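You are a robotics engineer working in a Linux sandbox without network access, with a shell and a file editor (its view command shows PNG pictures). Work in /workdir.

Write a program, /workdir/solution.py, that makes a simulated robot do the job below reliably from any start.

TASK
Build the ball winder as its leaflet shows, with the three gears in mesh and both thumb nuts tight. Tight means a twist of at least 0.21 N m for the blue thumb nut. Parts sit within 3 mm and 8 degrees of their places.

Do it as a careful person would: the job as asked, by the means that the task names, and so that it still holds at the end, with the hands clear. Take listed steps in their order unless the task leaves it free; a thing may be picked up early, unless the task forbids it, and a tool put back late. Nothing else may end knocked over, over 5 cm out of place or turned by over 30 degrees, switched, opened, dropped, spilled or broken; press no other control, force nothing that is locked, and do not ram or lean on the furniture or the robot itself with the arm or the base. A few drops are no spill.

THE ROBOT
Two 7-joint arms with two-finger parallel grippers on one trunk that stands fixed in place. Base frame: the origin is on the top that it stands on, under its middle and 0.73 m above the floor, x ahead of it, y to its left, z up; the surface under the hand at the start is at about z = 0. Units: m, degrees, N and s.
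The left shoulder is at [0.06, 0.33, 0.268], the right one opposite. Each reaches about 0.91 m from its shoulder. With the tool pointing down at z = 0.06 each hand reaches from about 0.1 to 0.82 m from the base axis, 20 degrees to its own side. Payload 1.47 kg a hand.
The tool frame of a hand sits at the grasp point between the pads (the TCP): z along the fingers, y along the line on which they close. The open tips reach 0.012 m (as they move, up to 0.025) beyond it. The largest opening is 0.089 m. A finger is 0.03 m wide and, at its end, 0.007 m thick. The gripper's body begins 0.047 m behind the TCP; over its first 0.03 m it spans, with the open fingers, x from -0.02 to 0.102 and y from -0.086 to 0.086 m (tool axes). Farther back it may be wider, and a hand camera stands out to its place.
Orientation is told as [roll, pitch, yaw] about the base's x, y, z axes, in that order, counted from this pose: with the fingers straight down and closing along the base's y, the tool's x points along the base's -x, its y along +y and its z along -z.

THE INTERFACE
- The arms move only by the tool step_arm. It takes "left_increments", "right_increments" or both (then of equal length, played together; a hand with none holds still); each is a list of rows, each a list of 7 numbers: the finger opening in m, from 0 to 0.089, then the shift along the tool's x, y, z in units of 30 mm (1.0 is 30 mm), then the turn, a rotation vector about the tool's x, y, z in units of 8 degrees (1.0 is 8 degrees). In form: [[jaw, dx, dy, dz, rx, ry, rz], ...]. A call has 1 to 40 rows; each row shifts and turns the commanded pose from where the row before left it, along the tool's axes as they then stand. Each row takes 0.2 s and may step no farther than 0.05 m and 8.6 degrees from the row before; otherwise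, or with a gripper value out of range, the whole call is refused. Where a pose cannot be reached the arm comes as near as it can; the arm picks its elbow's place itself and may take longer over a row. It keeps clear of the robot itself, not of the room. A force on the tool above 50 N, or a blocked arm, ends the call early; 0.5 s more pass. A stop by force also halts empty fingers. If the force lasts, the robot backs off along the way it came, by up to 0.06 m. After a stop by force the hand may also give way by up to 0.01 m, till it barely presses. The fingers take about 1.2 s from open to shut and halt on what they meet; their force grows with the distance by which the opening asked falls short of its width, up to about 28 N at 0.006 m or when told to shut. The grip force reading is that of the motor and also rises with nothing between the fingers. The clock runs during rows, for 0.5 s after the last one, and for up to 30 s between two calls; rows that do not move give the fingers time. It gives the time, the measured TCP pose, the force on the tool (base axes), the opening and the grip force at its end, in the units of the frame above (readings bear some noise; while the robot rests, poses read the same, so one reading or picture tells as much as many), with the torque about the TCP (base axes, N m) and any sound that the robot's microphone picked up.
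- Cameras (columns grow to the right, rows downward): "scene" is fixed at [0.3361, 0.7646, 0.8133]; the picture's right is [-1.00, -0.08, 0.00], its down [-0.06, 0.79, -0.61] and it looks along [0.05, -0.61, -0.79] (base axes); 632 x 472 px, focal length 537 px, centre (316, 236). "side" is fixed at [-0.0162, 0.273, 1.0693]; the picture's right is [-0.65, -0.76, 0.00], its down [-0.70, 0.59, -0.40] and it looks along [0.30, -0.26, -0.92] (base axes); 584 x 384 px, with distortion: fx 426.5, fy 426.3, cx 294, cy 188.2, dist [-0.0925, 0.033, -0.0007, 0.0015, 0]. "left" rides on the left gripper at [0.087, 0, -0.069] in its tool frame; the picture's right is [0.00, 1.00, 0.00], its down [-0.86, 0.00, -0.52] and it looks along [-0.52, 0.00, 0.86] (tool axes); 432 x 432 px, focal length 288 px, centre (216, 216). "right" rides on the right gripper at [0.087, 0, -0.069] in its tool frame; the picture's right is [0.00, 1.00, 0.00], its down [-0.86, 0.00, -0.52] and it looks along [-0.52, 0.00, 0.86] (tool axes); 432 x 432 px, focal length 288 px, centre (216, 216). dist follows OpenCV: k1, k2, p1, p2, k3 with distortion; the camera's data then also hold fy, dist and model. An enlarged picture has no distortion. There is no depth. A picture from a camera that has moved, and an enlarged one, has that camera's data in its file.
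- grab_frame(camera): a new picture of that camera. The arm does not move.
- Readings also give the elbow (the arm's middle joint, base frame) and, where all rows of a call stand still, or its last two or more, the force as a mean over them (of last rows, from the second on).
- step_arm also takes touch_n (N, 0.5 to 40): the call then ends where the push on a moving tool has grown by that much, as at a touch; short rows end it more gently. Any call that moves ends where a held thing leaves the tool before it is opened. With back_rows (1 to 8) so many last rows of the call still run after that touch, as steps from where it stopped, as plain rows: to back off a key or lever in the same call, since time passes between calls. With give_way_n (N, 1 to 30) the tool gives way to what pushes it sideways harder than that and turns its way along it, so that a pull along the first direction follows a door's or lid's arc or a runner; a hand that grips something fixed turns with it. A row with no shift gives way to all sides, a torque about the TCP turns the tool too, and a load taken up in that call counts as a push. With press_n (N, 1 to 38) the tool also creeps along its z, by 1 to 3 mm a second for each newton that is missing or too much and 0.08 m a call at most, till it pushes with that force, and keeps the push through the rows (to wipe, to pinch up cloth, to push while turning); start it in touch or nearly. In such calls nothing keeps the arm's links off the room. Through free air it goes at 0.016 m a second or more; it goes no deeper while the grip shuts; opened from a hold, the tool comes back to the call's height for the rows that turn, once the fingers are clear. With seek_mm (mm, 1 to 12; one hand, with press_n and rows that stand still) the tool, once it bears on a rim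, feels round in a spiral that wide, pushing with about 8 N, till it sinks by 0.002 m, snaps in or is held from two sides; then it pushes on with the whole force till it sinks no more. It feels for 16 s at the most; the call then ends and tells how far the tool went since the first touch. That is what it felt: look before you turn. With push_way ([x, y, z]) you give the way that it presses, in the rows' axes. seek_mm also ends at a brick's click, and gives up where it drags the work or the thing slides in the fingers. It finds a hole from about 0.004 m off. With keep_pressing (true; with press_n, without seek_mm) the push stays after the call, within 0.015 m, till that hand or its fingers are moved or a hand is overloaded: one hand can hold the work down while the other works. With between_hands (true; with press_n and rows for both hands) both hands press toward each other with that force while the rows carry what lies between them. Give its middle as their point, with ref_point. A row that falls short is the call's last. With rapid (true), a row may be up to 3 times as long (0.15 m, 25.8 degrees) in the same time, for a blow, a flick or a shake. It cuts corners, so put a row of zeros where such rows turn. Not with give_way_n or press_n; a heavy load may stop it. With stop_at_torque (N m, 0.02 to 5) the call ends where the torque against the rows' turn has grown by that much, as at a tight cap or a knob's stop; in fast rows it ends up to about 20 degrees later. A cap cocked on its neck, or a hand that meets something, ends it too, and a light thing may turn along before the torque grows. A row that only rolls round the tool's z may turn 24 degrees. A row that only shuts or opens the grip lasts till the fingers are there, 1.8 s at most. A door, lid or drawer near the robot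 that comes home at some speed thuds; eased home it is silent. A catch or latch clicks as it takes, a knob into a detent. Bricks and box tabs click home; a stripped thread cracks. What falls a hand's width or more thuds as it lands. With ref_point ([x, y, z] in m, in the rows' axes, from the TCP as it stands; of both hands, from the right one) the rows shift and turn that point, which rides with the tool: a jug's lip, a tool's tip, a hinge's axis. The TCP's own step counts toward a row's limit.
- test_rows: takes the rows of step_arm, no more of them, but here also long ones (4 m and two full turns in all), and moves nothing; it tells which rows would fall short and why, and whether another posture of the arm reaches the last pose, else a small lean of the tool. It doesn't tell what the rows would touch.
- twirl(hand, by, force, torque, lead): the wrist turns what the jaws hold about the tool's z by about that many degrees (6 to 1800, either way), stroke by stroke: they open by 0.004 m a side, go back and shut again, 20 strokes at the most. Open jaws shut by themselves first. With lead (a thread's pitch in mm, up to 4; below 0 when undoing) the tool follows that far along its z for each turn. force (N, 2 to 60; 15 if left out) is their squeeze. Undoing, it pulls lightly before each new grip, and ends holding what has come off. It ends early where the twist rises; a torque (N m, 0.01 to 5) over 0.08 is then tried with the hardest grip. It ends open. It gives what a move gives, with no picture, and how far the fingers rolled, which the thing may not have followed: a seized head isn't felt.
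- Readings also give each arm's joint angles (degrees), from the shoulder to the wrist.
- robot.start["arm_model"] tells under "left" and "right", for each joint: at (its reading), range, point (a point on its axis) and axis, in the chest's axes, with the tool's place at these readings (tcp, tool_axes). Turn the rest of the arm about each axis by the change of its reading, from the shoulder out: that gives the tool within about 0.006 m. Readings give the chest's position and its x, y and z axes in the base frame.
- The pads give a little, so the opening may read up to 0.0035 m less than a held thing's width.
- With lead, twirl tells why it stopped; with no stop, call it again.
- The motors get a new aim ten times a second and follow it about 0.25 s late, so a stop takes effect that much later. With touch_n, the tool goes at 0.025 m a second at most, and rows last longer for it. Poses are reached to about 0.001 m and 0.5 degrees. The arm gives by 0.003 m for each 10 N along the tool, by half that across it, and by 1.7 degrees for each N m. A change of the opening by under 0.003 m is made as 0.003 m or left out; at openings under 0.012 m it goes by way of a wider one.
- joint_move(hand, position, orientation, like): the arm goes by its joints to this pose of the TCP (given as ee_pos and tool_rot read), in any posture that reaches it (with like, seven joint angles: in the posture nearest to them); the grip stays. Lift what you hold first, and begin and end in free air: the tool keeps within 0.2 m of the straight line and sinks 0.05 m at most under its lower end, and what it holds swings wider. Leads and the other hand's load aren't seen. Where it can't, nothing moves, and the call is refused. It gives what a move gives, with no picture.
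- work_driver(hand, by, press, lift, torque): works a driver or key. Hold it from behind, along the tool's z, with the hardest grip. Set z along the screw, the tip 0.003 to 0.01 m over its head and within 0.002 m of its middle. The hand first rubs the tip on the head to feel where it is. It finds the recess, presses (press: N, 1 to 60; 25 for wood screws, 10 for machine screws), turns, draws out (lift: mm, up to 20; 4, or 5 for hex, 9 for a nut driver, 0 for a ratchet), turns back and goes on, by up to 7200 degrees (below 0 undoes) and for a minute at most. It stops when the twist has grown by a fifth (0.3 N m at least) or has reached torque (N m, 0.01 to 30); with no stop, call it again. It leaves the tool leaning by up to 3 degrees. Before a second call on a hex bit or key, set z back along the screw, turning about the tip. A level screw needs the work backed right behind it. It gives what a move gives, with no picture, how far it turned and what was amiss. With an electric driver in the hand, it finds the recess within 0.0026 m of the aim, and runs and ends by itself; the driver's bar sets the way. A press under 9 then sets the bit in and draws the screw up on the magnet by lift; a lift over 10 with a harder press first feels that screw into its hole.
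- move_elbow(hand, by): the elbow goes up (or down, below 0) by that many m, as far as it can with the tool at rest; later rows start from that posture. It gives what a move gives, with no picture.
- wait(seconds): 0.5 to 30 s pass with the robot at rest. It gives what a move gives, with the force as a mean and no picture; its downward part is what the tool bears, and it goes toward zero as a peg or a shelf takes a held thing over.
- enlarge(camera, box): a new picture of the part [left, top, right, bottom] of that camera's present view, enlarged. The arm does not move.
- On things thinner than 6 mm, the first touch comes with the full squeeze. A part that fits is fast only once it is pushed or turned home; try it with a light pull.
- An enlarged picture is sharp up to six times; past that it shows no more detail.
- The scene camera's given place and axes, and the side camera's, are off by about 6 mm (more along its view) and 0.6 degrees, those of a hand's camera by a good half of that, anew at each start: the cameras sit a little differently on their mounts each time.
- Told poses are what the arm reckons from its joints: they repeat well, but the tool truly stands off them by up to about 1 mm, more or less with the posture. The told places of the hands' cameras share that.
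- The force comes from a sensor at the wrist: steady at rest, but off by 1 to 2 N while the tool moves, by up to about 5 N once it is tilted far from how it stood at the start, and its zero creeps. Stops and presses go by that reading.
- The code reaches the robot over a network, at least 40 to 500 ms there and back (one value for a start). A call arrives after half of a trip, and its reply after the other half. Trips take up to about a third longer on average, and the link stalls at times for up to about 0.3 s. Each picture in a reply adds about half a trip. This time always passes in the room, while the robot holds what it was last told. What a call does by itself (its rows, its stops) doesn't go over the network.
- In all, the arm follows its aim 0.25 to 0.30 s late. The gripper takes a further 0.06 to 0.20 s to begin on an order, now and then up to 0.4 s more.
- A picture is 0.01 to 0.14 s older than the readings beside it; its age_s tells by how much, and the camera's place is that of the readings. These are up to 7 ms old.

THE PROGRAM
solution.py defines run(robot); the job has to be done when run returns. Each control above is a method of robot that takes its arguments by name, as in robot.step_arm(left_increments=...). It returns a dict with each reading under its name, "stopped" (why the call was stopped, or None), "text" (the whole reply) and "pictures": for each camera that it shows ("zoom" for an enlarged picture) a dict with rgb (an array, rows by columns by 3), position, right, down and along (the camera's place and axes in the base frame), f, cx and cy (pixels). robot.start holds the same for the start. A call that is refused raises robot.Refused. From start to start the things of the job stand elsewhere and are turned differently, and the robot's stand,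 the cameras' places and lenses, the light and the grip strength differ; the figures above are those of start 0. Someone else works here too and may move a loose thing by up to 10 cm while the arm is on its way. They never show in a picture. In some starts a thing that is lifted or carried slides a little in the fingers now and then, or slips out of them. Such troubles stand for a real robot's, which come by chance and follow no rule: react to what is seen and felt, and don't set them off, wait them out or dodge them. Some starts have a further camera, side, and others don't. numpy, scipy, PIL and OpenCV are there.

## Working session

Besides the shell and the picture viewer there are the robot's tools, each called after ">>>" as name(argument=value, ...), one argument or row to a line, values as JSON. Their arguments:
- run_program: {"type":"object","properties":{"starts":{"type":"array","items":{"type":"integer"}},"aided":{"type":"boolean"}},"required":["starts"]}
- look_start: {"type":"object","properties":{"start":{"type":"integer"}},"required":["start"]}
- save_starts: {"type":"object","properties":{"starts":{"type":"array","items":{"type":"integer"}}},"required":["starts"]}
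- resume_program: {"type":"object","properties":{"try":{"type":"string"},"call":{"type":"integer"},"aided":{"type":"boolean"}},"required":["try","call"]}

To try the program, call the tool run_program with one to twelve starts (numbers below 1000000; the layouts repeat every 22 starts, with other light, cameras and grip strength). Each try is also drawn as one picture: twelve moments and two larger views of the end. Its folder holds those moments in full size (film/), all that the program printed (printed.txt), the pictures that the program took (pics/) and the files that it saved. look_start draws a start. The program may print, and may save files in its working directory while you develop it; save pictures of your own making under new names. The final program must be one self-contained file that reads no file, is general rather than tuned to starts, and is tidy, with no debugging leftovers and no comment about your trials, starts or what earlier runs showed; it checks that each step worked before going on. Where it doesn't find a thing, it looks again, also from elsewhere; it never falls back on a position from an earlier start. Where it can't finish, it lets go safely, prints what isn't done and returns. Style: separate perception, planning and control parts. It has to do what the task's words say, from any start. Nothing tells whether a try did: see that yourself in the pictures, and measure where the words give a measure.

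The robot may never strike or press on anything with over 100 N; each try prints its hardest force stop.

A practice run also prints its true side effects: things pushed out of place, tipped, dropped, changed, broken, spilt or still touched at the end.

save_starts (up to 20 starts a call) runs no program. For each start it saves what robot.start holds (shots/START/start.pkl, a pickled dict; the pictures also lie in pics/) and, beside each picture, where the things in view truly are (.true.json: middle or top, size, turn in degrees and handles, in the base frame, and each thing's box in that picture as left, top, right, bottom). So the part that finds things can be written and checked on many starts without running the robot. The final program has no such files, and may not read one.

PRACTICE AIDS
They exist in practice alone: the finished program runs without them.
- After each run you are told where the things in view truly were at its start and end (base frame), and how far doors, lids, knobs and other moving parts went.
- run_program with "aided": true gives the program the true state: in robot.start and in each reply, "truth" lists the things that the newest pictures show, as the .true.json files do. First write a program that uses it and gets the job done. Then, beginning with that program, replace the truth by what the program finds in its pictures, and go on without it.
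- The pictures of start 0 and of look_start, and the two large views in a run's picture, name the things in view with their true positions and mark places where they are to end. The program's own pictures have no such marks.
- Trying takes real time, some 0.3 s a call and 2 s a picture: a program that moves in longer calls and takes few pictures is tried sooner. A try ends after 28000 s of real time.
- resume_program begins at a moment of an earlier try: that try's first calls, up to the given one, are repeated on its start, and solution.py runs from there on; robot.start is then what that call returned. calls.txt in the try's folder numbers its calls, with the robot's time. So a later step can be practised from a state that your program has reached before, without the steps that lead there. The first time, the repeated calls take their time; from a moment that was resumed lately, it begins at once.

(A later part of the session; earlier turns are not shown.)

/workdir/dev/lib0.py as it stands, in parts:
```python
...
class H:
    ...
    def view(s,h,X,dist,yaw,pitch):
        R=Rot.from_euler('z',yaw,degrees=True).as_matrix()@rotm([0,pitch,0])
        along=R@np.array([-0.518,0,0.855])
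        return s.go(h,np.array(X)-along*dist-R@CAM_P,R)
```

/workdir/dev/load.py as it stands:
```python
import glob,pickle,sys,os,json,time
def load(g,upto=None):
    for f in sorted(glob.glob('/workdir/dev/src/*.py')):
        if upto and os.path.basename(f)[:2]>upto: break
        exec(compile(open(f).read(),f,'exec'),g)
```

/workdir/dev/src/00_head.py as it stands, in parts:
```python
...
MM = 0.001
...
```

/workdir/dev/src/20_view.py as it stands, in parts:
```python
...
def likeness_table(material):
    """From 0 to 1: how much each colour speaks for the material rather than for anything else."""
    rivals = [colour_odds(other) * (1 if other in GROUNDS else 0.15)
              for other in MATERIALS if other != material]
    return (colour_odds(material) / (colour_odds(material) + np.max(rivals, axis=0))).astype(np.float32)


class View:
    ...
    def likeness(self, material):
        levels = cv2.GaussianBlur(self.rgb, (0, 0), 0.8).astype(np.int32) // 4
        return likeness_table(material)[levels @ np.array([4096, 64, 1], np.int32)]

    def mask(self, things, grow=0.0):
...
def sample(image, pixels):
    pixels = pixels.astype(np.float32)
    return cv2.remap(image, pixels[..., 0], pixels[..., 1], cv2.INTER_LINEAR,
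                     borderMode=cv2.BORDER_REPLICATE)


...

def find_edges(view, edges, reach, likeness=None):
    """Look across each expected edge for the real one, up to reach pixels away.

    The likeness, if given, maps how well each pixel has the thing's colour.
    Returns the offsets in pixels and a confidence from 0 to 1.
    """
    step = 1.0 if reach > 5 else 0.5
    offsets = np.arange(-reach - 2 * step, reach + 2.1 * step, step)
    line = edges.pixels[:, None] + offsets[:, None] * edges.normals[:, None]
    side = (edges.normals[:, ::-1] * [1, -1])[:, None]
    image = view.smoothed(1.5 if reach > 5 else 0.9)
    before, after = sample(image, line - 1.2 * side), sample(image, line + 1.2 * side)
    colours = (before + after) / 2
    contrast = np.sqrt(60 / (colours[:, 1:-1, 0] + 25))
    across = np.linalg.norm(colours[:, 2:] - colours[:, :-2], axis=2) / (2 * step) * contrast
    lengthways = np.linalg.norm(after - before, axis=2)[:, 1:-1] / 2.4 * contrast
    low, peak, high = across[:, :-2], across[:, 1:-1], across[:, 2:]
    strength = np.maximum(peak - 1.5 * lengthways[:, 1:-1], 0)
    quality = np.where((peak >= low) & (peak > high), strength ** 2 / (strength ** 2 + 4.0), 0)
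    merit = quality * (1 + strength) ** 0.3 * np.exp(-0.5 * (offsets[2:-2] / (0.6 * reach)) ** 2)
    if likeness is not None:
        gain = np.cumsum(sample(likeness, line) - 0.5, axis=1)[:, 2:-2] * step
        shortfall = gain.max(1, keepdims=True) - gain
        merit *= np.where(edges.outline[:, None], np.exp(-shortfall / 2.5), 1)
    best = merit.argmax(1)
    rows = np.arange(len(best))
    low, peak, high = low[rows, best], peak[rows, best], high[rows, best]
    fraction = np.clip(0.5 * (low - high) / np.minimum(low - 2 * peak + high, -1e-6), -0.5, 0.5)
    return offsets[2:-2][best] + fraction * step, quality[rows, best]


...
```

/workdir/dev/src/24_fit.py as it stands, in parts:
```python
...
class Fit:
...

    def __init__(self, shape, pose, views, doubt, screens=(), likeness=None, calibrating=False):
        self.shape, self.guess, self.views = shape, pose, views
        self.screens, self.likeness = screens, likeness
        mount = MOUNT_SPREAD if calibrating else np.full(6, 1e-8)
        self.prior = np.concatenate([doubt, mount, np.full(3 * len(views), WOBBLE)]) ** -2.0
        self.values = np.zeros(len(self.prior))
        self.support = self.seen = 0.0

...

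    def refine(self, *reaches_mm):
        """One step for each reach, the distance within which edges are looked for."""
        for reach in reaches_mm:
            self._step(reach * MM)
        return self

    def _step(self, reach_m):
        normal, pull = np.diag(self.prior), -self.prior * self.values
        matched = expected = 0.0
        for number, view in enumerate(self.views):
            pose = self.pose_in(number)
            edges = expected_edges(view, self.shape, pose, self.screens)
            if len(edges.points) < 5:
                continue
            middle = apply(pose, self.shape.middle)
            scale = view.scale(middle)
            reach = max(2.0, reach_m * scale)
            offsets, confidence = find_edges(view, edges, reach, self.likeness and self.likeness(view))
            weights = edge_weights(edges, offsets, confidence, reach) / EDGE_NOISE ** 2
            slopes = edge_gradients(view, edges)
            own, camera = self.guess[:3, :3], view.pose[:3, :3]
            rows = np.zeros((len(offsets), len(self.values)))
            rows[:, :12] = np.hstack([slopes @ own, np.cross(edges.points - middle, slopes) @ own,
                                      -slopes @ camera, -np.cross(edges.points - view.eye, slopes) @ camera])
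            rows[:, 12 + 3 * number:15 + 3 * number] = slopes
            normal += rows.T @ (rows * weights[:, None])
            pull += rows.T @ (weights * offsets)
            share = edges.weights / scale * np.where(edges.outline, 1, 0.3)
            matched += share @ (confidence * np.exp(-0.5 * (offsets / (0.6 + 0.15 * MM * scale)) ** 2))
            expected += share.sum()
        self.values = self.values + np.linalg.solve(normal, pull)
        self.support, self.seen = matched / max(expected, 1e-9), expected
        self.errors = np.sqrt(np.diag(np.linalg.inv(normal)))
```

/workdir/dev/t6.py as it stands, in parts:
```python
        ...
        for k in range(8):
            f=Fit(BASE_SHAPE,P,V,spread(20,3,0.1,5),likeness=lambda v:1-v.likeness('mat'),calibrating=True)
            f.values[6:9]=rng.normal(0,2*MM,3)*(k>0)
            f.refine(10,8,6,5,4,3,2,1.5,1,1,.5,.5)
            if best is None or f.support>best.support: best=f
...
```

```bash
cd /workdir/dev; python3 - <<'E'
s=open('src/24_fit.py').read()
s=s.replace("screens=(), likeness=None, calibrating=False","screens=(), calibrating=False").replace("        self.screens, self.likeness = screens, likeness\n","        self.screens = screens\n")
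s=s.replace('''    def refine(self, *reaches_mm):
        """One step for each reach, the distance within which edges are looked for."""
        for reach in reaches_mm:
            self._step(reach * MM)
        return self

    def _step(self, reach_m):''','''    def refine(self, *reaches_mm, ground=None):
        """One step for each reach, the distance within which edges are looked for.

        With a ground, only the shape's outline against that material counts.
        """
        for reach in reaches_mm:
            self._step(reach * MM, ground)
        return self

    def _step(self, reach_m, ground):''')
s=s.replace("find_edges(view, edges, reach, self.likeness and self.likeness(view))","find_edges(view, edges, reach, ground)")
open('src/24_fit.py','w').write(s)
s=open('src/20_view.py').read()
s=s.replace("def find_edges(view, edges, reach, likeness=None):","def find_edges(view, edges, reach, ground=None):")
s=s.replace("    The likeness, if given, maps how well each pixel has the thing's colour.\n","    With a ground, only edges where that material begins are taken.\n")
s=s.replace('''    if likeness is not None:
        gain = np.cumsum(sample(likeness, line) - 0.5, axis=1)[:, 2:-2] * step
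        shortfall = gain.max(1, keepdims=True) - gain
        merit *= np.where(edges.outline[:, None], np.exp(-shortfall / 2.5), 1)
''','''    if ground:
        gain = np.cumsum(0.5 - sample(view.likeness(ground), line), axis=1)[:, 2:-2] * step
        quality *= edges.outline[:, None] * np.exp((gain - gain.max(1, keepdims=True)) / 2.5)
        merit = quality * (1 + strength) ** 0.3
''')
s=s.replace('''        levels = cv2.GaussianBlur(self.rgb, (0, 0), 0.8).astype(np.int32) // 4
        return likeness_table(material)[levels @ np.array([4096, 64, 1], np.int32)]
''','''        return likeness_table(material)[self.colour_numbers]

    @functools.cached_property
    def colour_numbers(self):
        levels = cv2.GaussianBlur(self.rgb, (0, 0), 0.8).astype(np.int32) // 4
        return levels @ np.array([4096, 64, 1], np.int32)
''')
open('src/20_view.py','w').write(s)
s=open('t6.py').read()
s=s.replace("likeness=lambda v:1-v.likeness('mat'),","").replace("f.refine(10,8,6,5,4,3,2,1.5,1,1,.5,.5)","f.refine(20,16,12,10,8,6,4,3,ground='mat').refine(2,2,1.5,1,1,.7,.5,.5)")
open('t6.py','w').write(s)
E
python3 t6.py
```

```text
0 109 l 0.84 [ 0.88 -2.04  4.13];0 109 r 0.87 [-0.23  0.71 -0.28];0 120 l 0.84 [-1.82 -0.38  3.  ];0 120 r 0.84 [-0.32 -0.06 -5.46];0 131 l 0.85 [ 3.55 -0.7   2.79];0 131 r 0.87 [-0.86  0.14  0.58];0 119 l 0.86 [-3.16 -0.42  5.56];0 119 r 0.88 [-0.49 -0.73  1.5 ];0 123 l 0.86 [1.06 1.65 4.56];0 123 r 0.86 [-2.31 -1.49 -7.8 ];0 130 l 0.80 [ 1.63 -2.83  0.91];0 130 r 0.83 [ 1.86 -2.58 -4.56];0 112 l 0.86 [-1.38 -0.82  5.56];0 112 r 0.87 [0.16 0.01 6.85];0 121 l 0.84 [-4.15  1.85 -6.58];0 121 r 0.86 [-0.52  0.84  0.69];0 129 l 0.86 [-0.19  1.26  2.57];0 129 r 0.86 [-2.73 -0.49 -1.1 ];0 113 l 0.82 [ 0.52  0.52 -7.18];0 113 r 0.86 [-2.44 -0.81 -2.  ];0 115 l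 0.85 [ 1.6  -0.55 -5.41];0 115 r 0.86 [-3.06  0.36 -1.33];0 126 l 0.85 [ 0.57  1.08 -5.56];0 126 r 0.86 [ 1.8  -6.89  1.13];
```

```bash
cd /workdir/dev; ls -la . src; wc -l src/*; cat build.py load.py; cat src/00_head.py src/10_shapes.py
```

```text
.:
total 1096
drwxr-xr-x 3 agent agent   4096 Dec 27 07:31 .
drwxr-xr-x 8 agent agent   4096 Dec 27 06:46 ..
-rw-r--r-- 1 agent agent   4193 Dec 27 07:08 ba.py
-rw-r--r-- 1 agent agent    293 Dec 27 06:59 build.py
-rw-r--r-- 1 agent agent   8005 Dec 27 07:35 cal.pkl
-rw-r--r-- 1 agent agent 990280 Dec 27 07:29 col.pkl
-rw-r--r-- 1 agent agent   2706 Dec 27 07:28 dbg.py
-rw-r--r-- 1 agent agent   1047 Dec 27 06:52 gv.py
-rw-r--r-- 1 agent agent   1089 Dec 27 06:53 kin_test.py
-rw-r--r-- 1 agent agent   1985 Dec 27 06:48 lib0.py
-rw-r--r-- 1 agent agent    221 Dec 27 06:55 load.py
-rw-r--r-- 1 agent agent    702 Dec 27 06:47 m.py
-rw-r--r-- 1 agent agent    639 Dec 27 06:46 mont.py
-rw-r--r-- 1 agent agent    619 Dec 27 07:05 mount0.pkl
-rw-r--r-- 1 agent agent    653 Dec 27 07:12 mount1.pkl
-rw-r--r-- 1 agent agent   3288 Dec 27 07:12 parts_fn.py
drwxr-xr-x 2 agent agent   4096 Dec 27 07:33 src
-rw-r--r-- 1 agent agent    579 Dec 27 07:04 t1.py
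-rw-r--r-- 1 agent agent    973 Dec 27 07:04 t2.py
-rw-r--r-- 1 agent agent    262 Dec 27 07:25 t3.py
-rw-r--r-- 1 agent agent   2215 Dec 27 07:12 t4.py
-rw-r--r-- 1 agent agent   1093 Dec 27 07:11 t5.py
-rw-r--r-- 1 agent agent   1380 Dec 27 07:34 t6.py
-rw-r--r-- 1 agent agent   1688 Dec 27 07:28 t7.py
-rw-r--r-- 1 agent agent   1605 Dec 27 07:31 t8.py
-rw-r--r-- 1 agent agent   1306 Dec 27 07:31 t9.py
-rw-r--r-- 1 agent agent    556 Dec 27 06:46 tab.py
-rw-r--r-- 1 agent agent   3737 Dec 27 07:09 x_c2.py
-rw-r--r-- 1 agent agent   4112 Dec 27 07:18 x_c3.py
-rw-r--r-- 1 agent agent   3808 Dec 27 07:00 x_collect.py

src:
total 80
drwxr-xr-x 2 agent agent 4096 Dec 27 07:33 .
drwxr-xr-x 3 agent agent 4096 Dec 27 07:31 ..
-rw-r--r-- 1 agent agent 2520 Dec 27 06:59 00_head.py
-rw-r--r-- 1 agent agent 6218 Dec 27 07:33 10_shapes.py
-rw-r--r-- 1 agent agent 7525 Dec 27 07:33 12_kit.py
-rw-r--r-- 1 agent agent 9035 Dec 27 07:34 20_view.py
-rw-r--r-- 1 agent agent 3605 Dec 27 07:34 24_fit.py
-rw-r--r-- 1 agent agent 8115 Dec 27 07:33 30_find.py
-rw-r--r-- 1 agent agent 5887 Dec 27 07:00 50_arm.py
-rw-r--r-- 1 agent agent 4984 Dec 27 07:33 52_clear.py
-rw-r--r-- 1 agent agent 6270 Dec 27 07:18 54_route.py
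-rw-r--r-- 1 agent agent 3931 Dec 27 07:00 70_hand.py
   94 src/00_head.py
  141 src/10_shapes.py
  137 src/12_kit.py
  202 src/20_view.py
   77 src/24_fit.py
  166 src/30_find.py
  115 src/50_arm.py
  116 src/52_clear.py
  135 src/54_route.py
  100 src/70_hand.py
 1283 total
import glob,sys,os
upto=os.environ.get('UPTO','99')
s=''.join(open(f).read() for f in sorted(glob.glob('/workdir/dev/src/*.py')) if os.path.basename(f)[:2]<=upto)
for extra in sys.argv[1:]: s+='\n\n'+open(extra).read()
compile(s,'solution.py','exec')
open('/workdir/solution.py','w').write(s)
import glob,pickle,sys,os,json,time
def load(g,upto=None):
    for f in sorted(glob.glob('/workdir/dev/src/*.py')):
        if upto and os.path.basename(f)[:2]>upto: break
        exec(compile(open(f).read(),f,'exec'),g)
"""Build the ball winder from its kit with the two-arm robot.

The file is laid out in five parts:

  KIT         the shapes of the parts and where they sit on the base
  PERCEPTION  finding and measuring things in the hand cameras' pictures
  PLANNING    arm kinematics, clearances, choice of grips and viewpoints
  CONTROL     moving the hands, gripping, setting in, screwing
  JOB         the leaflet's steps, each one checked before the next

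Lengths are in metres and angles in degrees.  A pose is a 4 x 4 matrix in the
robot's base frame unless its name says otherwise.
"""
import functools
import itertools
from dataclasses import dataclass, field

import cv2
import numpy as np
from scipy.spatial import ConvexHull
from scipy.spatial.transform import Rotation

MM = 0.001
EX, EY, EZ = np.eye(3)
HANDS = ("left", "right")


def unit(v):
    v = np.asarray(v, float)
    return v / np.maximum(np.linalg.norm(v, axis=-1, keepdims=True), 1e-12)


def rotation(rotvec):
    """Rotation matrix of a rotation vector in radians."""
    return cv2.Rodrigues(np.asarray(rotvec, float))[0]


def rotvec(matrix):
    return Rotation.from_matrix(matrix).as_rotvec()


def turn(axis, degrees):
    return rotation(unit(axis) * np.radians(degrees))


def swing(a, b):
    """The shortest rotation that takes direction a to direction b."""
    axis = np.cross(unit(a), unit(b))
    if np.linalg.norm(axis) < 1e-9:
        axis = np.cross(a, EX if abs(unit(a)[0]) < 0.9 else EY)
    return turn(axis, angle_between(a, b))


def angle_between(a, b):
    return float(np.degrees(np.arccos(np.clip(unit(a) @ unit(b), -1, 1))))


def heading(v):
    return float(np.degrees(np.arctan2(v[1], v[0])))


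def wrap(degrees, period=360.0):
    return (degrees + period / 2) % period - period / 2


def make_pose(position=(0, 0, 0), matrix=np.eye(3)):
    pose = np.eye(4)
    pose[:3, :3], pose[:3, 3] = matrix, position
    return pose


def inverse(pose):
    return make_pose(-pose[:3, :3].T @ pose[:3, 3], pose[:3, :3].T)


def apply(pose, points):
    return np.asarray(points, float) @ pose[:3, :3].T + pose[:3, 3]


def shifted(pose, shift):
    return make_pose(pose[:3, 3] + shift, pose[:3, :3])


def turned(pose, matrix, pivot):
    return make_pose(pivot + matrix @ (pose[:3, 3] - pivot), matrix @ pose[:3, :3])


def spun(pose, degrees):
    """The pose turned about its own z axis."""
    return pose @ make_pose(matrix=turn(EZ, degrees))


def distance(a, b):
    return float(np.linalg.norm(np.asarray(a) - np.asarray(b)))


# =============================================================================
# KIT
# =============================================================================

def ring(radius, z, count=48):
    a = np.arange(count) * 2 * np.pi / count
    return np.stack([radius * np.cos(a), radius * np.sin(a), np.full(count, z)], 1)


def lathe(*profile, count=48):
    """Corners of a convex turned solid; the profile is (z, radius) pairs in mm."""
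    return np.vstack([ring(r, z, count) for z, r in profile]) * MM


def prism(outline, bottom, top):
    """Corners of an upright convex prism; sizes in mm."""
    return np.array([(x, y, z) for x, y in outline for z in (bottom, top)], float) * MM


def box(xs, ys, zs):
    return prism(list(itertools.product(xs, ys)), *zs)


def circle(radius, z):
    return ring(radius, z) * MM


def rectangle(half_x, half_y, z):
    return np.array([(half_x, half_y, z), (-half_x, half_y, z),
                     (-half_x, -half_y, z), (half_x, -half_y, z)]) * MM


class Shape:
    """A union of convex solids, with the rims of its holes drawn on them.

    Each rim is a closed polygon that runs anticlockwise seen from outside.
    """

    def __init__(self, solids, rims=(), spacing=1.5 * MM):
        self.solids = [np.asarray(s, float) for s in solids]
        hulls = [ConvexHull(s) for s in self.solids]
        planes = [h.equations[np.unique(h.equations.round(5) + 0.0, axis=0, return_index=True)[1]]
                  for h in hulls]
        self.planes = np.vstack(planes)
        self.first_plane = np.cumsum([0] + [len(p) for p in planes[:-1]])
        self.corners = np.vstack(self.solids)
        self.low, self.high = self.corners.min(0), self.corners.max(0)
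        self.middle = (self.low + self.high) / 2
        self.reach = np.linalg.norm(self.corners - self.middle, axis=1).max()
        edges = [self._hull_edges(h) for h in hulls] + [self._rim_edges(r) for r in rims]
        self._sample_edges(*(np.concatenate(e) for e in zip(*edges)), spacing)

    @staticmethod
    def _hull_edges(hull):
        face, corner = np.nonzero(hull.neighbors > np.arange(len(hull.neighbors))[:, None])
        left, right = hull.equations[face, :3], hull.equations[hull.neighbors[face, corner], :3]
        start = hull.points[hull.simplices[face, (corner + 1) % 3]]
        end = hull.points[hull.simplices[face, (corner + 2) % 3]]
        bent = (left * right).sum(1) < 0.9999
        return start[bent], end[bent], left[bent], right[bent]

    @staticmethod
    def _rim_edges(rim):
        normal = np.tile(unit(np.cross(rim[1] - rim[0], rim[2] - rim[1])), (len(rim), 1))
        return rim, np.roll(rim, -1, axis=0), normal, normal

    def _sample_edges(self, start, end, left, right, spacing):
        length = np.linalg.norm(end - start, axis=1)
        count = np.ceil(length / spacing + 0.0137).astype(int)
        edge = np.repeat(np.arange(len(count)), count)
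        along = (np.concatenate([np.arange(n) for n in count]) + 0.5) / count[edge]
        points = start[edge] + along[:, None] * (end - start)[edge]
        left, right = left[edge], right[edge]
        bend = (left * right).sum(1)
        is_rim = bend > 0.99999
        buried = np.zeros(len(points), bool)
        for out, into in ((left, right), (right, left)):
            slide = unit(out - into * bend[:, None])
            buried |= self.depth(points + 0.1 * MM * slide - 0.002 * MM * into) > 0
        keep = is_rim | ~buried
        self.points, self.left, self.right = points[keep], left[keep], right[keep]
        self.tangents = unit(end - start)[edge][keep]
        self.lengths = (length / count)[edge][keep]
        self.sharp = (is_rim | (bend < np.cos(np.radians(25))))[keep]

    def depth(self, points):
        """How far inside the shape each point lies; below zero outside."""
        heights = points @ self.planes[:, :3].T + self.planes[:, 3]
        return -np.maximum.reduceat(heights, self.first_plane, axis=1).min(1)

    def may_hide(self, eye, centre, radius):
        """A quick test of whether the shape can stand between the eye and a ball."""
        sight = centre - eye
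        share = np.clip((self.middle - eye) @ sight / (sight @ sight), 0, 1)
        return distance(eye + share * sight, self.middle) < self.reach + radius

    def crossings(self, eye, points, margin):
        """Whether the shape lies before, and whether behind, each point seen from the eye."""
        normals = self.planes[:, :3].T.astype(np.float32)
        room = -(eye @ normals + self.planes[:, 3] - margin).astype(np.float32)
        rate = (points - eye).astype(np.float32) @ normals
        at = room / np.where(np.abs(rate) < 1e-12, 1e-12, rate)
        enter = np.maximum.reduceat(np.where(rate < 0, at, 0), self.first_plane, axis=1)
        leave = np.minimum.reduceat(np.where(rate < 0, 9, at), self.first_plane, axis=1)
        hit = enter < leave
        return (hit & (enter < 1)).any(1), (hit & (leave > 1)).any(1)

    def visible_edges(self, eye):
        """The edge samples seen from the eye, and for each whether it is on the outline."""
        sight = eye - self.points
        left, right = (self.left * sight).sum(1) > 0, (self.right * sight).sum(1) > 0
        index = np.flatnonzero((left != right) | (left & right & self.sharp))
        before, behind = self.crossings(eye, self.points[index], -0.04 * MM)
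        outline = (left != right)[index] & ~behind
        return index[~before], outline[~before]


@dataclass
class Block:
    """A box, or a cylinder about its z axis, that the robot has to keep clear of."""
    pose: np.ndarray
    half: tuple
    round: bool = False
    padding: float = 0.0

    def at(self, pose, padding=0.0):
        return Block(pose @ self.pose, self.half, self.round, self.padding + padding)


def slab(xs, ys, zs):
    """A box between these limits in mm."""
    limits = np.array([xs, ys, zs]) * MM
    return Block(make_pose(limits.mean(1)), tuple(np.ptp(limits, axis=1) / 2))


def drum(radius, bottom, top, x=0.0, y=0.0):
    """An upright cylinder; sizes in mm."""
    centre = np.array([x, y, (bottom + top) / 2]) * MM
    return Block(make_pose(centre), (radius * MM, radius * MM, (top - bottom) / 2 * MM), True)
```

```bash
cd /workdir/dev; cat src/12_kit.py
```

```text
def moved(corners, x=0.0, y=0.0, z=0.0):
    return corners + np.array([x, y, z]) * MM


def toothed_disc(teeth):
    """A gear's body: module 4, 12 mm thick, with a tooth on its x axis."""
    pitch = 2.0 * teeth
    flank = [(pitch - 6.5, 2.9), (pitch - 4.45, 2.91), (pitch - 0.4, 2.58), (pitch + 3.3, 0.95)]
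    tooth = prism(flank + [(x, -y) for x, y in flank], 0.4, 12)
    return ([lathe((0.4, pitch - 4.45), (12, pitch - 4.45))]
            + [tooth @ turn(EZ, 360 * k / teeth).T for k in range(teeth)])


def wire_eye(z, radius, wire, pieces=12):
    """An upright ring of round wire, as a chain of convex pieces."""
    section = moved(ring(wire, 0, 16) * MM, radius)
    return [moved(np.vstack([section @ turn(EY, 360 * (k + end) / pieces).T for end in (0, 1)]), z=z)
            for k in range(pieces)]


@dataclass(frozen=True)
class Hold:
    """A stretch of a part's z axis where the fingers may close on it; sizes in mm."""
    bottom: float
    top: float
    width: float
    azimuths: tuple = tuple(range(0, 360, 15))   # of the tool's x axis; the pads close across it


@dataclass(eq=False)
class Kind:
    """A sort of part.  Its z axis points up its bore or tenon, from the end that goes on first."""
    name: str
    count: int
    colour: str
    shape: Shape
    blocks: list
    holds: list
    rests: tuple            # tilts of its z axis at which it can come to rest, likeliest first
    period: float = 0.0     # it looks the same after this turn about z; 0 if it is round
    teeth: int = 0
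    marker: Shape = None    # the piece of a gear that tells one tooth from the next


SLANT = 25.0
PIN_ON_HEAD = make_pose([0, 0, 56 * MM], turn(EY, SLANT))
PIN_ON_CRANK = make_pose([-41 * MM, 0, 12 * MM])
SQUARE = (0, 90, 180, 270)

BUSH = Kind("brass bush", 3, "brass",
            Shape([lathe((0, 12.4), (0.6, 13), (3.4, 13), (4, 12.4)),
                   lathe((4, 7), (29.4, 7), (30, 6.4))], [circle(4.2, 30)]),
            [drum(13, 0, 4), drum(7, 4, 30)], [Hold(5, 29.4, 14)], (0, 24, 102, 180))
CRANK_PIN = moved(lathe((12, 3), (50.8, 3), (52, 1.8)), -41)
CRANK_GEAR = Kind("crank gear", 1, "red",
                  Shape(toothed_disc(28) + [lathe((12, 16), (24.8, 16)), CRANK_PIN], [circle(7.3, 24.8)]),
                  [drum(59.4, 0, 12), drum(16, 12, 25), drum(3, 12, 52, x=-41)],
                  [Hold(12, 24.8, 32)], (0, 8, 160), 360, 28, Shape([CRANK_PIN]))
IDLER = Kind("idler gear", 1, "white",
             Shape(toothed_disc(14) + [lathe((12, 14), (24.8, 14))], [circle(7.3, 24.8)]),
             [drum(31.4, 0, 12), drum(14, 12, 25)], [Hold(12, 24.8, 28)],
             (0, 15, 180, 90), 360 / 14, 14)
SQUARE_HUB = np.vstack([box((-12, 12), (-12, 12), (12, 26.2)), rectangle(10.5, 10.5, 27.7)])
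SPOOL_GEAR = Kind("spool gear", 1, "black",
                  Shape(toothed_disc(12) + [SQUARE_HUB], [circle(7.25, 27.7)]),
                  [drum(27.4, 0, 12), slab((-12, 12), (-12, 12), (12, 28))],
                  [Hold(12, 26.2, 24, SQUARE)], (0, 17, 180, 90), 90, 12, Shape([SQUARE_HUB]))
WASHER = Kind("washer", 2, "steel",
              Shape([lathe((0, 12.4), (0.6, 13), (2.4, 13), (3, 12.4))], [circle(4.45, 3)]),
              [drum(13, 0, 3)], [Hold(0, 3, 26)], (0, 20))
NUT = Kind("thumb nut", 2, "blue",
           Shape([lathe((0, 8), (5.8, 8)), lathe((5.8, 14.5), (19.3, 14.5), (20.6, 12.5), (21.5, 9))]),
           [drum(8, 0, 6), drum(15, 6, 21.5)], [Hold(6, 19.3, 29)], (0, 20, 42, 90, 180))
CRANK_GRIP = Kind("crank grip", 1, "brown",
                  Shape([lathe((0, 7.9), (12.5, 7.9)), lathe((12.5, 11), (50, 11), (55, 7))]),
                  [drum(8, 0, 12.5), drum(11, 12.5, 55)], [Hold(12.5, 50, 22)], (0, 90))
HEAD = Kind("spool head", 1, "wood",
            Shape([np.vstack([rectangle(18.9, 18.9, 0.3), apply(
                PIN_ON_HEAD, rectangle(18.9 / np.cos(np.radians(SLANT)), 18.9, 0))]),
                apply(PIN_ON_HEAD, lathe((-1, 4), (56.2, 4), (57.7, 2.5)))]),
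            [slab((-19, 19), (-19, 19), (0, 50)), slab((-21, 21), (-19, 19), (-14, 0)).at(PIN_ON_HEAD),
             drum(4, 0, 58).at(PIN_ON_HEAD)],
            [Hold(0, 56, 38, (0, 180)), Hold(0, 47, 38, (90, 270))], (0, 15, 90), 360)
DISC = Kind("spool disc", 1, "red",
            Shape([lathe((0, 40), (4.2, 40), count=64), lathe((4.2, 11), (19.6, 11))], [circle(4.25, 19.6)]),
            [drum(40, 0, 4.5), drum(11, 4.5, 20)], [Hold(4.5, 19.6, 22)], (0, 11, 152, 180))
SPOOL = Kind("winding spool", 1, "cream",
             Shape([lathe((0, 16.05), (40.5, 16.05), (71.8, 14.6), (77, 11))]),
             [drum(16, 0, 77)], [Hold(0, 44, 32)], (0, 90, 180))
GUIDE = Kind("yarn guide", 1, "black",
             Shape([box((-6, 6), (-4, 4), (0, 15)), box((-7.7, 7.7), (-5.5, 5.5), (15, 44.3)),
                    lathe((44.3, 2), (120, 2), count=24)] + wire_eye(128, 8, 1.3)),
             [slab((-8, 8), (-6, 6), (0, 45)), drum(2, 45, 120), slab((-10, 10), (-2, 2), (118, 138))],
             [Hold(15, 44, 16, (90, 270))], (0, 92), 180)
POST = Kind("tension post", 2, "green",
            Shape([lathe((0, 3.2), (0.8, 4), (15, 4)), lathe((15, 8), (18.3, 8), (22.9, 5.7)),
                   lathe((22.9, 5.7), (35, 5.7)), lathe((35, 5.7), (39, 8), (49, 8), (51, 6))]),
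            [drum(4, 0, 15), drum(8, 15, 51)], [Hold(39, 49, 16)], (0, 90, 180))
STAND = Kind("wooden stand", 2, "wood",
             Shape([box((-11.7, 11.7), (-11.7, 11.7), (0, 16.8))], [circle(4.6, 16.8)]),
             [slab((-12, 12), (-12, 12), (0, 17))], [], (0,), 90)
KINDS = (CRANK_GEAR, DISC, IDLER, SPOOL_GEAR, NUT, BUSH, POST, HEAD, CRANK_GRIP, WASHER, SPOOL, GUIDE, STAND)

# The base's frame: the middle of the board's top, y along the board toward the crank.
CRANK_AXLE, IDLER_AXLE, SPOOL_AXLE = (10.05, 71.85, 46.4), (10.05, -12.9, 46.4), (10.05, -65.7, 29.2)
AXLES = (CRANK_AXLE, IDLER_AXLE, SPOOL_AXLE)    # x, y and height in mm
POST_HOLES, GUIDE_HOLE = ((-52, -40), (-52, -82)), (-46, -126)
CLEATS = ([((70.5 * side, 78.4 * side), (-87.2, 87.2), (-20, -12.8)) for side in (1, -1)]
          + [((-42.1, 42.1), (145.5 * side, 153.4 * side), (-20, -12.8)) for side in (1, -1)])
BASE_SHAPE = Shape(
    [box((-69.9, 69.9), (-144.9, 144.9), (-19.5, 0))] + [box(*cleat) for cleat in CLEATS]
    + [moved(lathe((0, 3.95), (top - 1, 3.95), (top, 2.95)), x, y) for x, y, top in AXLES],
    [moved(circle(4.4, 0), *hole) for hole in POST_HOLES] + [moved(rectangle(4.4, 6.4, 0), *GUIDE_HOLE)],
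    spacing=3 * MM)
BASE_BLOCKS = ([slab((-70, 70), (-145, 145), (-20, 0))] + [slab(*cleat) for cleat in CLEATS]
               + [drum(4, 0, top, x, y) for x, y, top in AXLES])
TABLE_LEVEL, MAT_LEVEL, RAIL_LEVEL, BOARD_LEVEL = 0.0, 9.3 * MM, 17.3 * MM, 29.2 * MM

# Each material's colour where it is lit and where it is shaded, and how widely it scatters.
MATERIALS = {
    "mat": ((77, 114, 107), (74, 103, 92), 0.021),
    "table": ((204, 176, 133), (156, 125, 85), 0.019),
    "board": ((255, 255, 203), (227, 188, 130), 0.015),
    "wood": ((190, 150, 95), (120, 80, 40), 0.033),
    "cream": ((235, 225, 190), (120, 105, 77), 0.026),
    "white": ((240, 238, 225), (99, 94, 79), 0.022),
    "steel": ((240, 241, 240), (130, 121, 109), 0.022),
    "black": ((70, 69, 66), (32, 31, 28), 0.045),
    "brown": ((115, 80, 55), (56, 38, 25), 0.036),
    "red": ((200, 125, 85), (130, 68, 38), 0.028),
    "brass": ((230, 195, 100), (114, 68, 4), 0.06),
    "green": ((90, 130, 85), (40, 80, 55), 0.05),
    "blue": ((86, 110, 140), (40, 65, 88), 0.035),
}
GROUNDS = ("mat", "table", "board")
```

```bash
cd /workdir/dev; cat src/20_view.py src/24_fit.py
```

```text
# =============================================================================
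# PERCEPTION
# =============================================================================

CAMERA_IN_TOOL = make_pose([0.087, 0, -0.069],
                           np.array([[0, 1, 0], unit([-0.8556, 0, -0.5177]),
                                     unit([-0.5177, 0, 0.8556])]).T)
EDGE_COLOURS = np.array([[0.2, 0.35, 0.15], [0.9, -0.9, 0], [0.4, 0.4, -0.8]], np.float32)


def tints(rgb):
    """Colours as two ratios, which hardly depend on the light, and a weakly weighted brightness."""
    logs = np.log(np.asarray(rgb, np.float32) + 8)
    return logs @ np.array([[1, -1, 0], [0, -0.8, 0.8], [0.053, 0.053, 0.053]], np.float32).T


@functools.cache
def colour_odds(material):
    """How likely the material is to show each colour of a 64 x 64 x 64 table."""
    lit, shaded, scatter = MATERIALS[material]
    lit, run = tints(lit), tints(shaded) - tints(lit)
    colours = tints(np.indices((64, 64, 64)).reshape(3, -1).T * 4 + 1.5) - lit
    off = colours - np.clip(colours @ run / (run @ run), 0, 1)[:, None] * run
    volume = scatter ** 2 * (np.linalg.norm(run) + 2.7 * scatter)
    return (1 + (off ** 2).sum(1) / (2 * scatter) ** 2) ** -3 / volume


@functools.cache
def likeness_table(material):
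    """From 0 to 1: how much each colour speaks for the material rather than for anything else."""
    rivals = [colour_odds(other) * (1 if other in GROUNDS else 0.15)
              for other in MATERIALS if other != material]
    return (colour_odds(material) / (colour_odds(material) + np.max(rivals, axis=0))).astype(np.float32)


class View:
    """A picture together with the pose of the camera that took it.

    The screens are (shape, pose) pairs of things that stand in the camera's way.
    """

    def __init__(self, picture, mount_error=np.eye(4), screens=()):
        self.rgb = picture["rgb"]
        self.screens = list(screens)
        self.f = picture["f"]
        self.centre = np.array([picture["cx"], picture["cy"]]) - 0.5
        self.size = np.array(self.rgb.shape[1::-1])
        axes = np.array([picture["right"], picture["down"], picture["along"]], float).T
        self.told = make_pose(picture["position"], Rotation.from_matrix(axes).as_matrix())
        self.pose = self.told @ mount_error
        self._smoothed = {}

    @property
    def eye(self):
        return self.pose[:3, 3]

    @property
    def tool(self):
        return self.told @ inverse(CAMERA_IN_TOOL)

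    def project(self, points):
        local = (np.asarray(points) - self.eye) @ self.pose[:3, :3]
        return self.centre + self.f * local[..., :2] / np.maximum(local[..., 2:], 1e-3)

    def rays(self, pixels):
        flat = (np.asarray(pixels, float) - self.centre) / self.f
        return unit(np.concatenate([flat, np.ones_like(flat[..., :1])], -1) @ self.pose[:3, :3].T)

    def on_level(self, pixels, z):
        rays = self.rays(pixels)
        return self.eye + rays * (z - self.eye[2]) / np.minimum(rays[..., 2:], -1e-3)

    def inside(self, pixels, border=2):
        return ((pixels >= border) & (pixels <= self.size - 1 - border)).all(-1)

    def scale(self, point):
        """Pixels per metre at a point."""
        return self.f / max((point - self.eye) @ self.pose[:3, 2], 1e-3)

    def smoothed(self, sigma):
        """The picture as brightness and two colour differences, blurred."""
        if sigma not in self._smoothed:
            opponent = self.rgb.astype(np.float32) @ EDGE_COLOURS.T
            self._smoothed[sigma] = cv2.GaussianBlur(opponent, (0, 0), sigma)
        return self._smoothed[sigma]

    def likeness(self, material):
        return likeness_table(material)[self.colour_numbers]

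    def colour_numbers(self):
        levels = cv2.GaussianBlur(self.rgb, (0, 0), 0.8).astype(np.int32) // 4
        return levels @ np.array([4096, 64, 1], np.int32)

    def mask(self, things, grow=0.0):
        """The silhouette of some (shape, pose) pairs, each grown by this many metres."""
        mask = np.zeros(self.rgb.shape[:2], np.uint8)
        for shape, pose in things:
            rim = int(round(2 * grow * min(self.scale(apply(pose, shape.middle)), 25 * self.f)))
            for solid in shape.solids:
                corners = apply(pose, solid)
                if ((corners - self.eye) @ self.pose[:3, 2]).min() > 3 * MM:
                    paint_hull(mask, self.project(corners), rim)
        return mask > 0

    def hidden(self):
        return self.mask(self.screens, 2.5 * MM)


def paint_hull(mask, pixels, rim=0):
    hull = cv2.convexHull((np.clip(pixels, -5e4, 5e4) * 8).round().astype(np.int32))
    cv2.fillConvexPoly(mask, hull, 1, shift=3)
    if rim > 1:
        cv2.polylines(mask, [hull], True, 1, rim, shift=3)


def sample(image, pixels):
    pixels = pixels.astype(np.float32)
    return cv2.remap(image, pixels[..., 0], pixels[..., 1], cv2.INTER_LINEAR,
                     borderMode=cv2.BORDER_REPLICATE)


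@dataclass
class Edges:
    """The edges of a shape that one view should show."""
    index: np.ndarray      # which of the shape's edge samples
    points: np.ndarray
    pixels: np.ndarray
    normals: np.ndarray    # across the edge in the picture; outward on the outline
    outline: np.ndarray
    weights: np.ndarray    # length in pixels that each sample stands for


def expected_edges(view, shape, pose, screens=()):
    index, outline = shape.visible_edges(apply(inverse(pose), view.eye))
    points = apply(pose, shape.points[index])
    pixels = view.project(points)
    keep = view.inside(pixels, 3)
    for other, other_pose in (*view.screens, *screens):
        local = inverse(other_pose)
        eye = apply(local, view.eye)
        if other.may_hide(eye, apply(local @ pose, shape.middle), shape.reach):
            keep[keep] = ~other.crossings(eye, apply(local, points[keep]), 0.25 * MM)[0]
    index, outline, points, pixels = index[keep], outline[keep], points[keep], pixels[keep]
    steps = (shape.tangents[index] * shape.lengths[index, None]) @ pose[:3, :3].T
    along = view.project(points + steps) - pixels
    normals = unit(along[:, ::-1] * [1, -1])
    outward = (shape.left[index] + shape.right[index]) @ pose[:3, :3].T
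    flip = ((view.project(points + 0.1 * MM * outward) - pixels) * normals).sum(1) < 0
    normals[flip] *= -1
    return Edges(index, points, pixels, normals, outline, np.linalg.norm(along, axis=1))


def find_edges(view, edges, reach, ground=None):
    """Look across each expected edge for the real one, up to reach pixels away.

    With a ground, only edges where that material begins are taken.
    Returns the offsets in pixels and a confidence from 0 to 1.
    """
    step = 1.0 if reach > 5 else 0.5
    offsets = np.arange(-reach - 2 * step, reach + 2.1 * step, step)
    line = edges.pixels[:, None] + offsets[:, None] * edges.normals[:, None]
    side = (edges.normals[:, ::-1] * [1, -1])[:, None]
    image = view.smoothed(1.5 if reach > 5 else 0.9)
    before, after = sample(image, line - 1.2 * side), sample(image, line + 1.2 * side)
    colours = (before + after) / 2
    contrast = np.sqrt(60 / (colours[:, 1:-1, 0] + 25))
    across = np.linalg.norm(colours[:, 2:] - colours[:, :-2], axis=2) / (2 * step) * contrast
    lengthways = np.linalg.norm(after - before, axis=2)[:, 1:-1] / 2.4 * contrast
    low, peak, high = across[:, :-2], across[:, 1:-1], across[:, 2:]
    strength = np.maximum(peak - 1.5 * lengthways[:, 1:-1], 0)
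    quality = np.where((peak >= low) & (peak > high), strength ** 2 / (strength ** 2 + 4.0), 0)
    merit = quality * (1 + strength) ** 0.3 * np.exp(-0.5 * (offsets[2:-2] / (0.6 * reach)) ** 2)
    if ground:
        gain = np.cumsum(0.5 - sample(view.likeness(ground), line), axis=1)[:, 2:-2] * step
        quality *= edges.outline[:, None] * np.exp((gain - gain.max(1, keepdims=True)) / 2.5)
        merit = quality * (1 + strength) ** 0.3
    best = merit.argmax(1)
    rows = np.arange(len(best))
    low, peak, high = low[rows, best], peak[rows, best], high[rows, best]
    fraction = np.clip(0.5 * (low - high) / np.minimum(low - 2 * peak + high, -1e-6), -0.5, 0.5)
    return offsets[2:-2][best] + fraction * step, quality[rows, best]


def edge_gradients(view, edges):
    """How each edge sample moves across its edge, in pixels, as its point moves."""
    local = (edges.points - view.eye) @ view.pose[:3, :3]
    slope = -(edges.normals * local[:, :2]).sum(1) / local[:, 2]
    return (np.column_stack([edges.normals, slope]) * view.f / local[:, 2:]) @ view.pose[:3, :3].T


def edge_weights(edges, offsets, confidence, reach):
    agreement = 1 / (1 + (offsets / (0.35 * reach)) ** 2)
    return confidence * agreement * np.minimum(edges.weights, 12) / 12 * np.where(edges.outline, 1, 0.6)


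def twisted(pose, twist, pivot):
    """The pose shifted by twist[:3] and turned about the pivot by twist[3:]."""
    return shifted(turned(pose, rotation(twist[3:]), pivot), twist[:3])


WOBBLE = 0.3 * MM           # how far the tool stands off its told pose, posture by posture
MOUNT_SPREAD = np.array([3 * MM, 3 * MM, 6 * MM, 0.006, 0.006, 0.006])
EDGE_NOISE = 1.0            # pixels, per 12 pixels of edge


def spread(sideways, upward, tilt, spin):
    """How far a pose may be off, along and about its own axes, in mm and degrees."""
    return np.concatenate([np.array([sideways, sideways, upward]) * MM, np.radians([tilt, tilt, spin])])


class Fit:
    """Brings a shape's edges onto the edges in some views, by least squares.

    Besides the pose it finds each view's wobble and, when calibrating, a
    correction to the mount of the camera that took the views.
    """

    def __init__(self, shape, pose, views, doubt, screens=(), calibrating=False):
        self.shape, self.guess, self.views = shape, pose, views
        self.screens = screens
        mount = MOUNT_SPREAD if calibrating else np.full(6, 1e-8)
        self.prior = np.concatenate([doubt, mount, np.full(3 * len(views), WOBBLE)]) ** -2.0
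        self.values = np.zeros(len(self.prior))
        self.support = self.seen = 0.0

    @property
    def pose(self):
        return self.guess @ twisted(np.eye(4), self.values[:6], self.shape.middle)

    @property
    def mount_change(self):
        return twisted(np.eye(4), self.values[6:12], np.zeros(3))

    def pose_in(self, number):
        """Where the shape seems to be from one of the views."""
        camera = self.views[number].pose
        wobbled = shifted(self.pose, self.values[12 + 3 * number:15 + 3 * number])
        return camera @ inverse(self.mount_change) @ inverse(camera) @ wobbled

    def refine(self, *reaches_mm, ground=None):
        """One step for each reach, the distance within which edges are looked for.

        With a ground, only the shape's outline against that material counts.
        """
        for reach in reaches_mm:
            self._step(reach * MM, ground)
        return self

    def _step(self, reach_m, ground):
        normal, pull = np.diag(self.prior), -self.prior * self.values
        matched = expected = 0.0
        for number, view in enumerate(self.views):
            pose = self.pose_in(number)
            edges = expected_edges(view, self.shape, pose, self.screens)
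            if len(edges.points) < 5:
                continue
            middle = apply(pose, self.shape.middle)
            scale = view.scale(middle)
            reach = max(2.0, reach_m * scale)
            offsets, confidence = find_edges(view, edges, reach, ground)
            weights = edge_weights(edges, offsets, confidence, reach) / EDGE_NOISE ** 2
            slopes = edge_gradients(view, edges)
            own, camera = self.guess[:3, :3], view.pose[:3, :3]
            rows = np.zeros((len(offsets), len(self.values)))
            rows[:, :12] = np.hstack([slopes @ own, np.cross(edges.points - middle, slopes) @ own,
                                      -slopes @ camera, -np.cross(edges.points - view.eye, slopes) @ camera])
            rows[:, 12 + 3 * number:15 + 3 * number] = slopes
            normal += rows.T @ (rows * weights[:, None])
            pull += rows.T @ (weights * offsets)
            share = edges.weights / scale * np.where(edges.outline, 1, 0.3)
            matched += share @ (confidence * np.exp(-0.5 * (offsets / (0.6 + 0.15 * MM * scale)) ** 2))
            expected += share.sum()
        self.values = self.values + np.linalg.solve(normal, pull)
        self.support, self.seen = matched / max(expected, 1e-9), expected
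        self.errors = np.sqrt(np.diag(np.linalg.inv(normal)))
```

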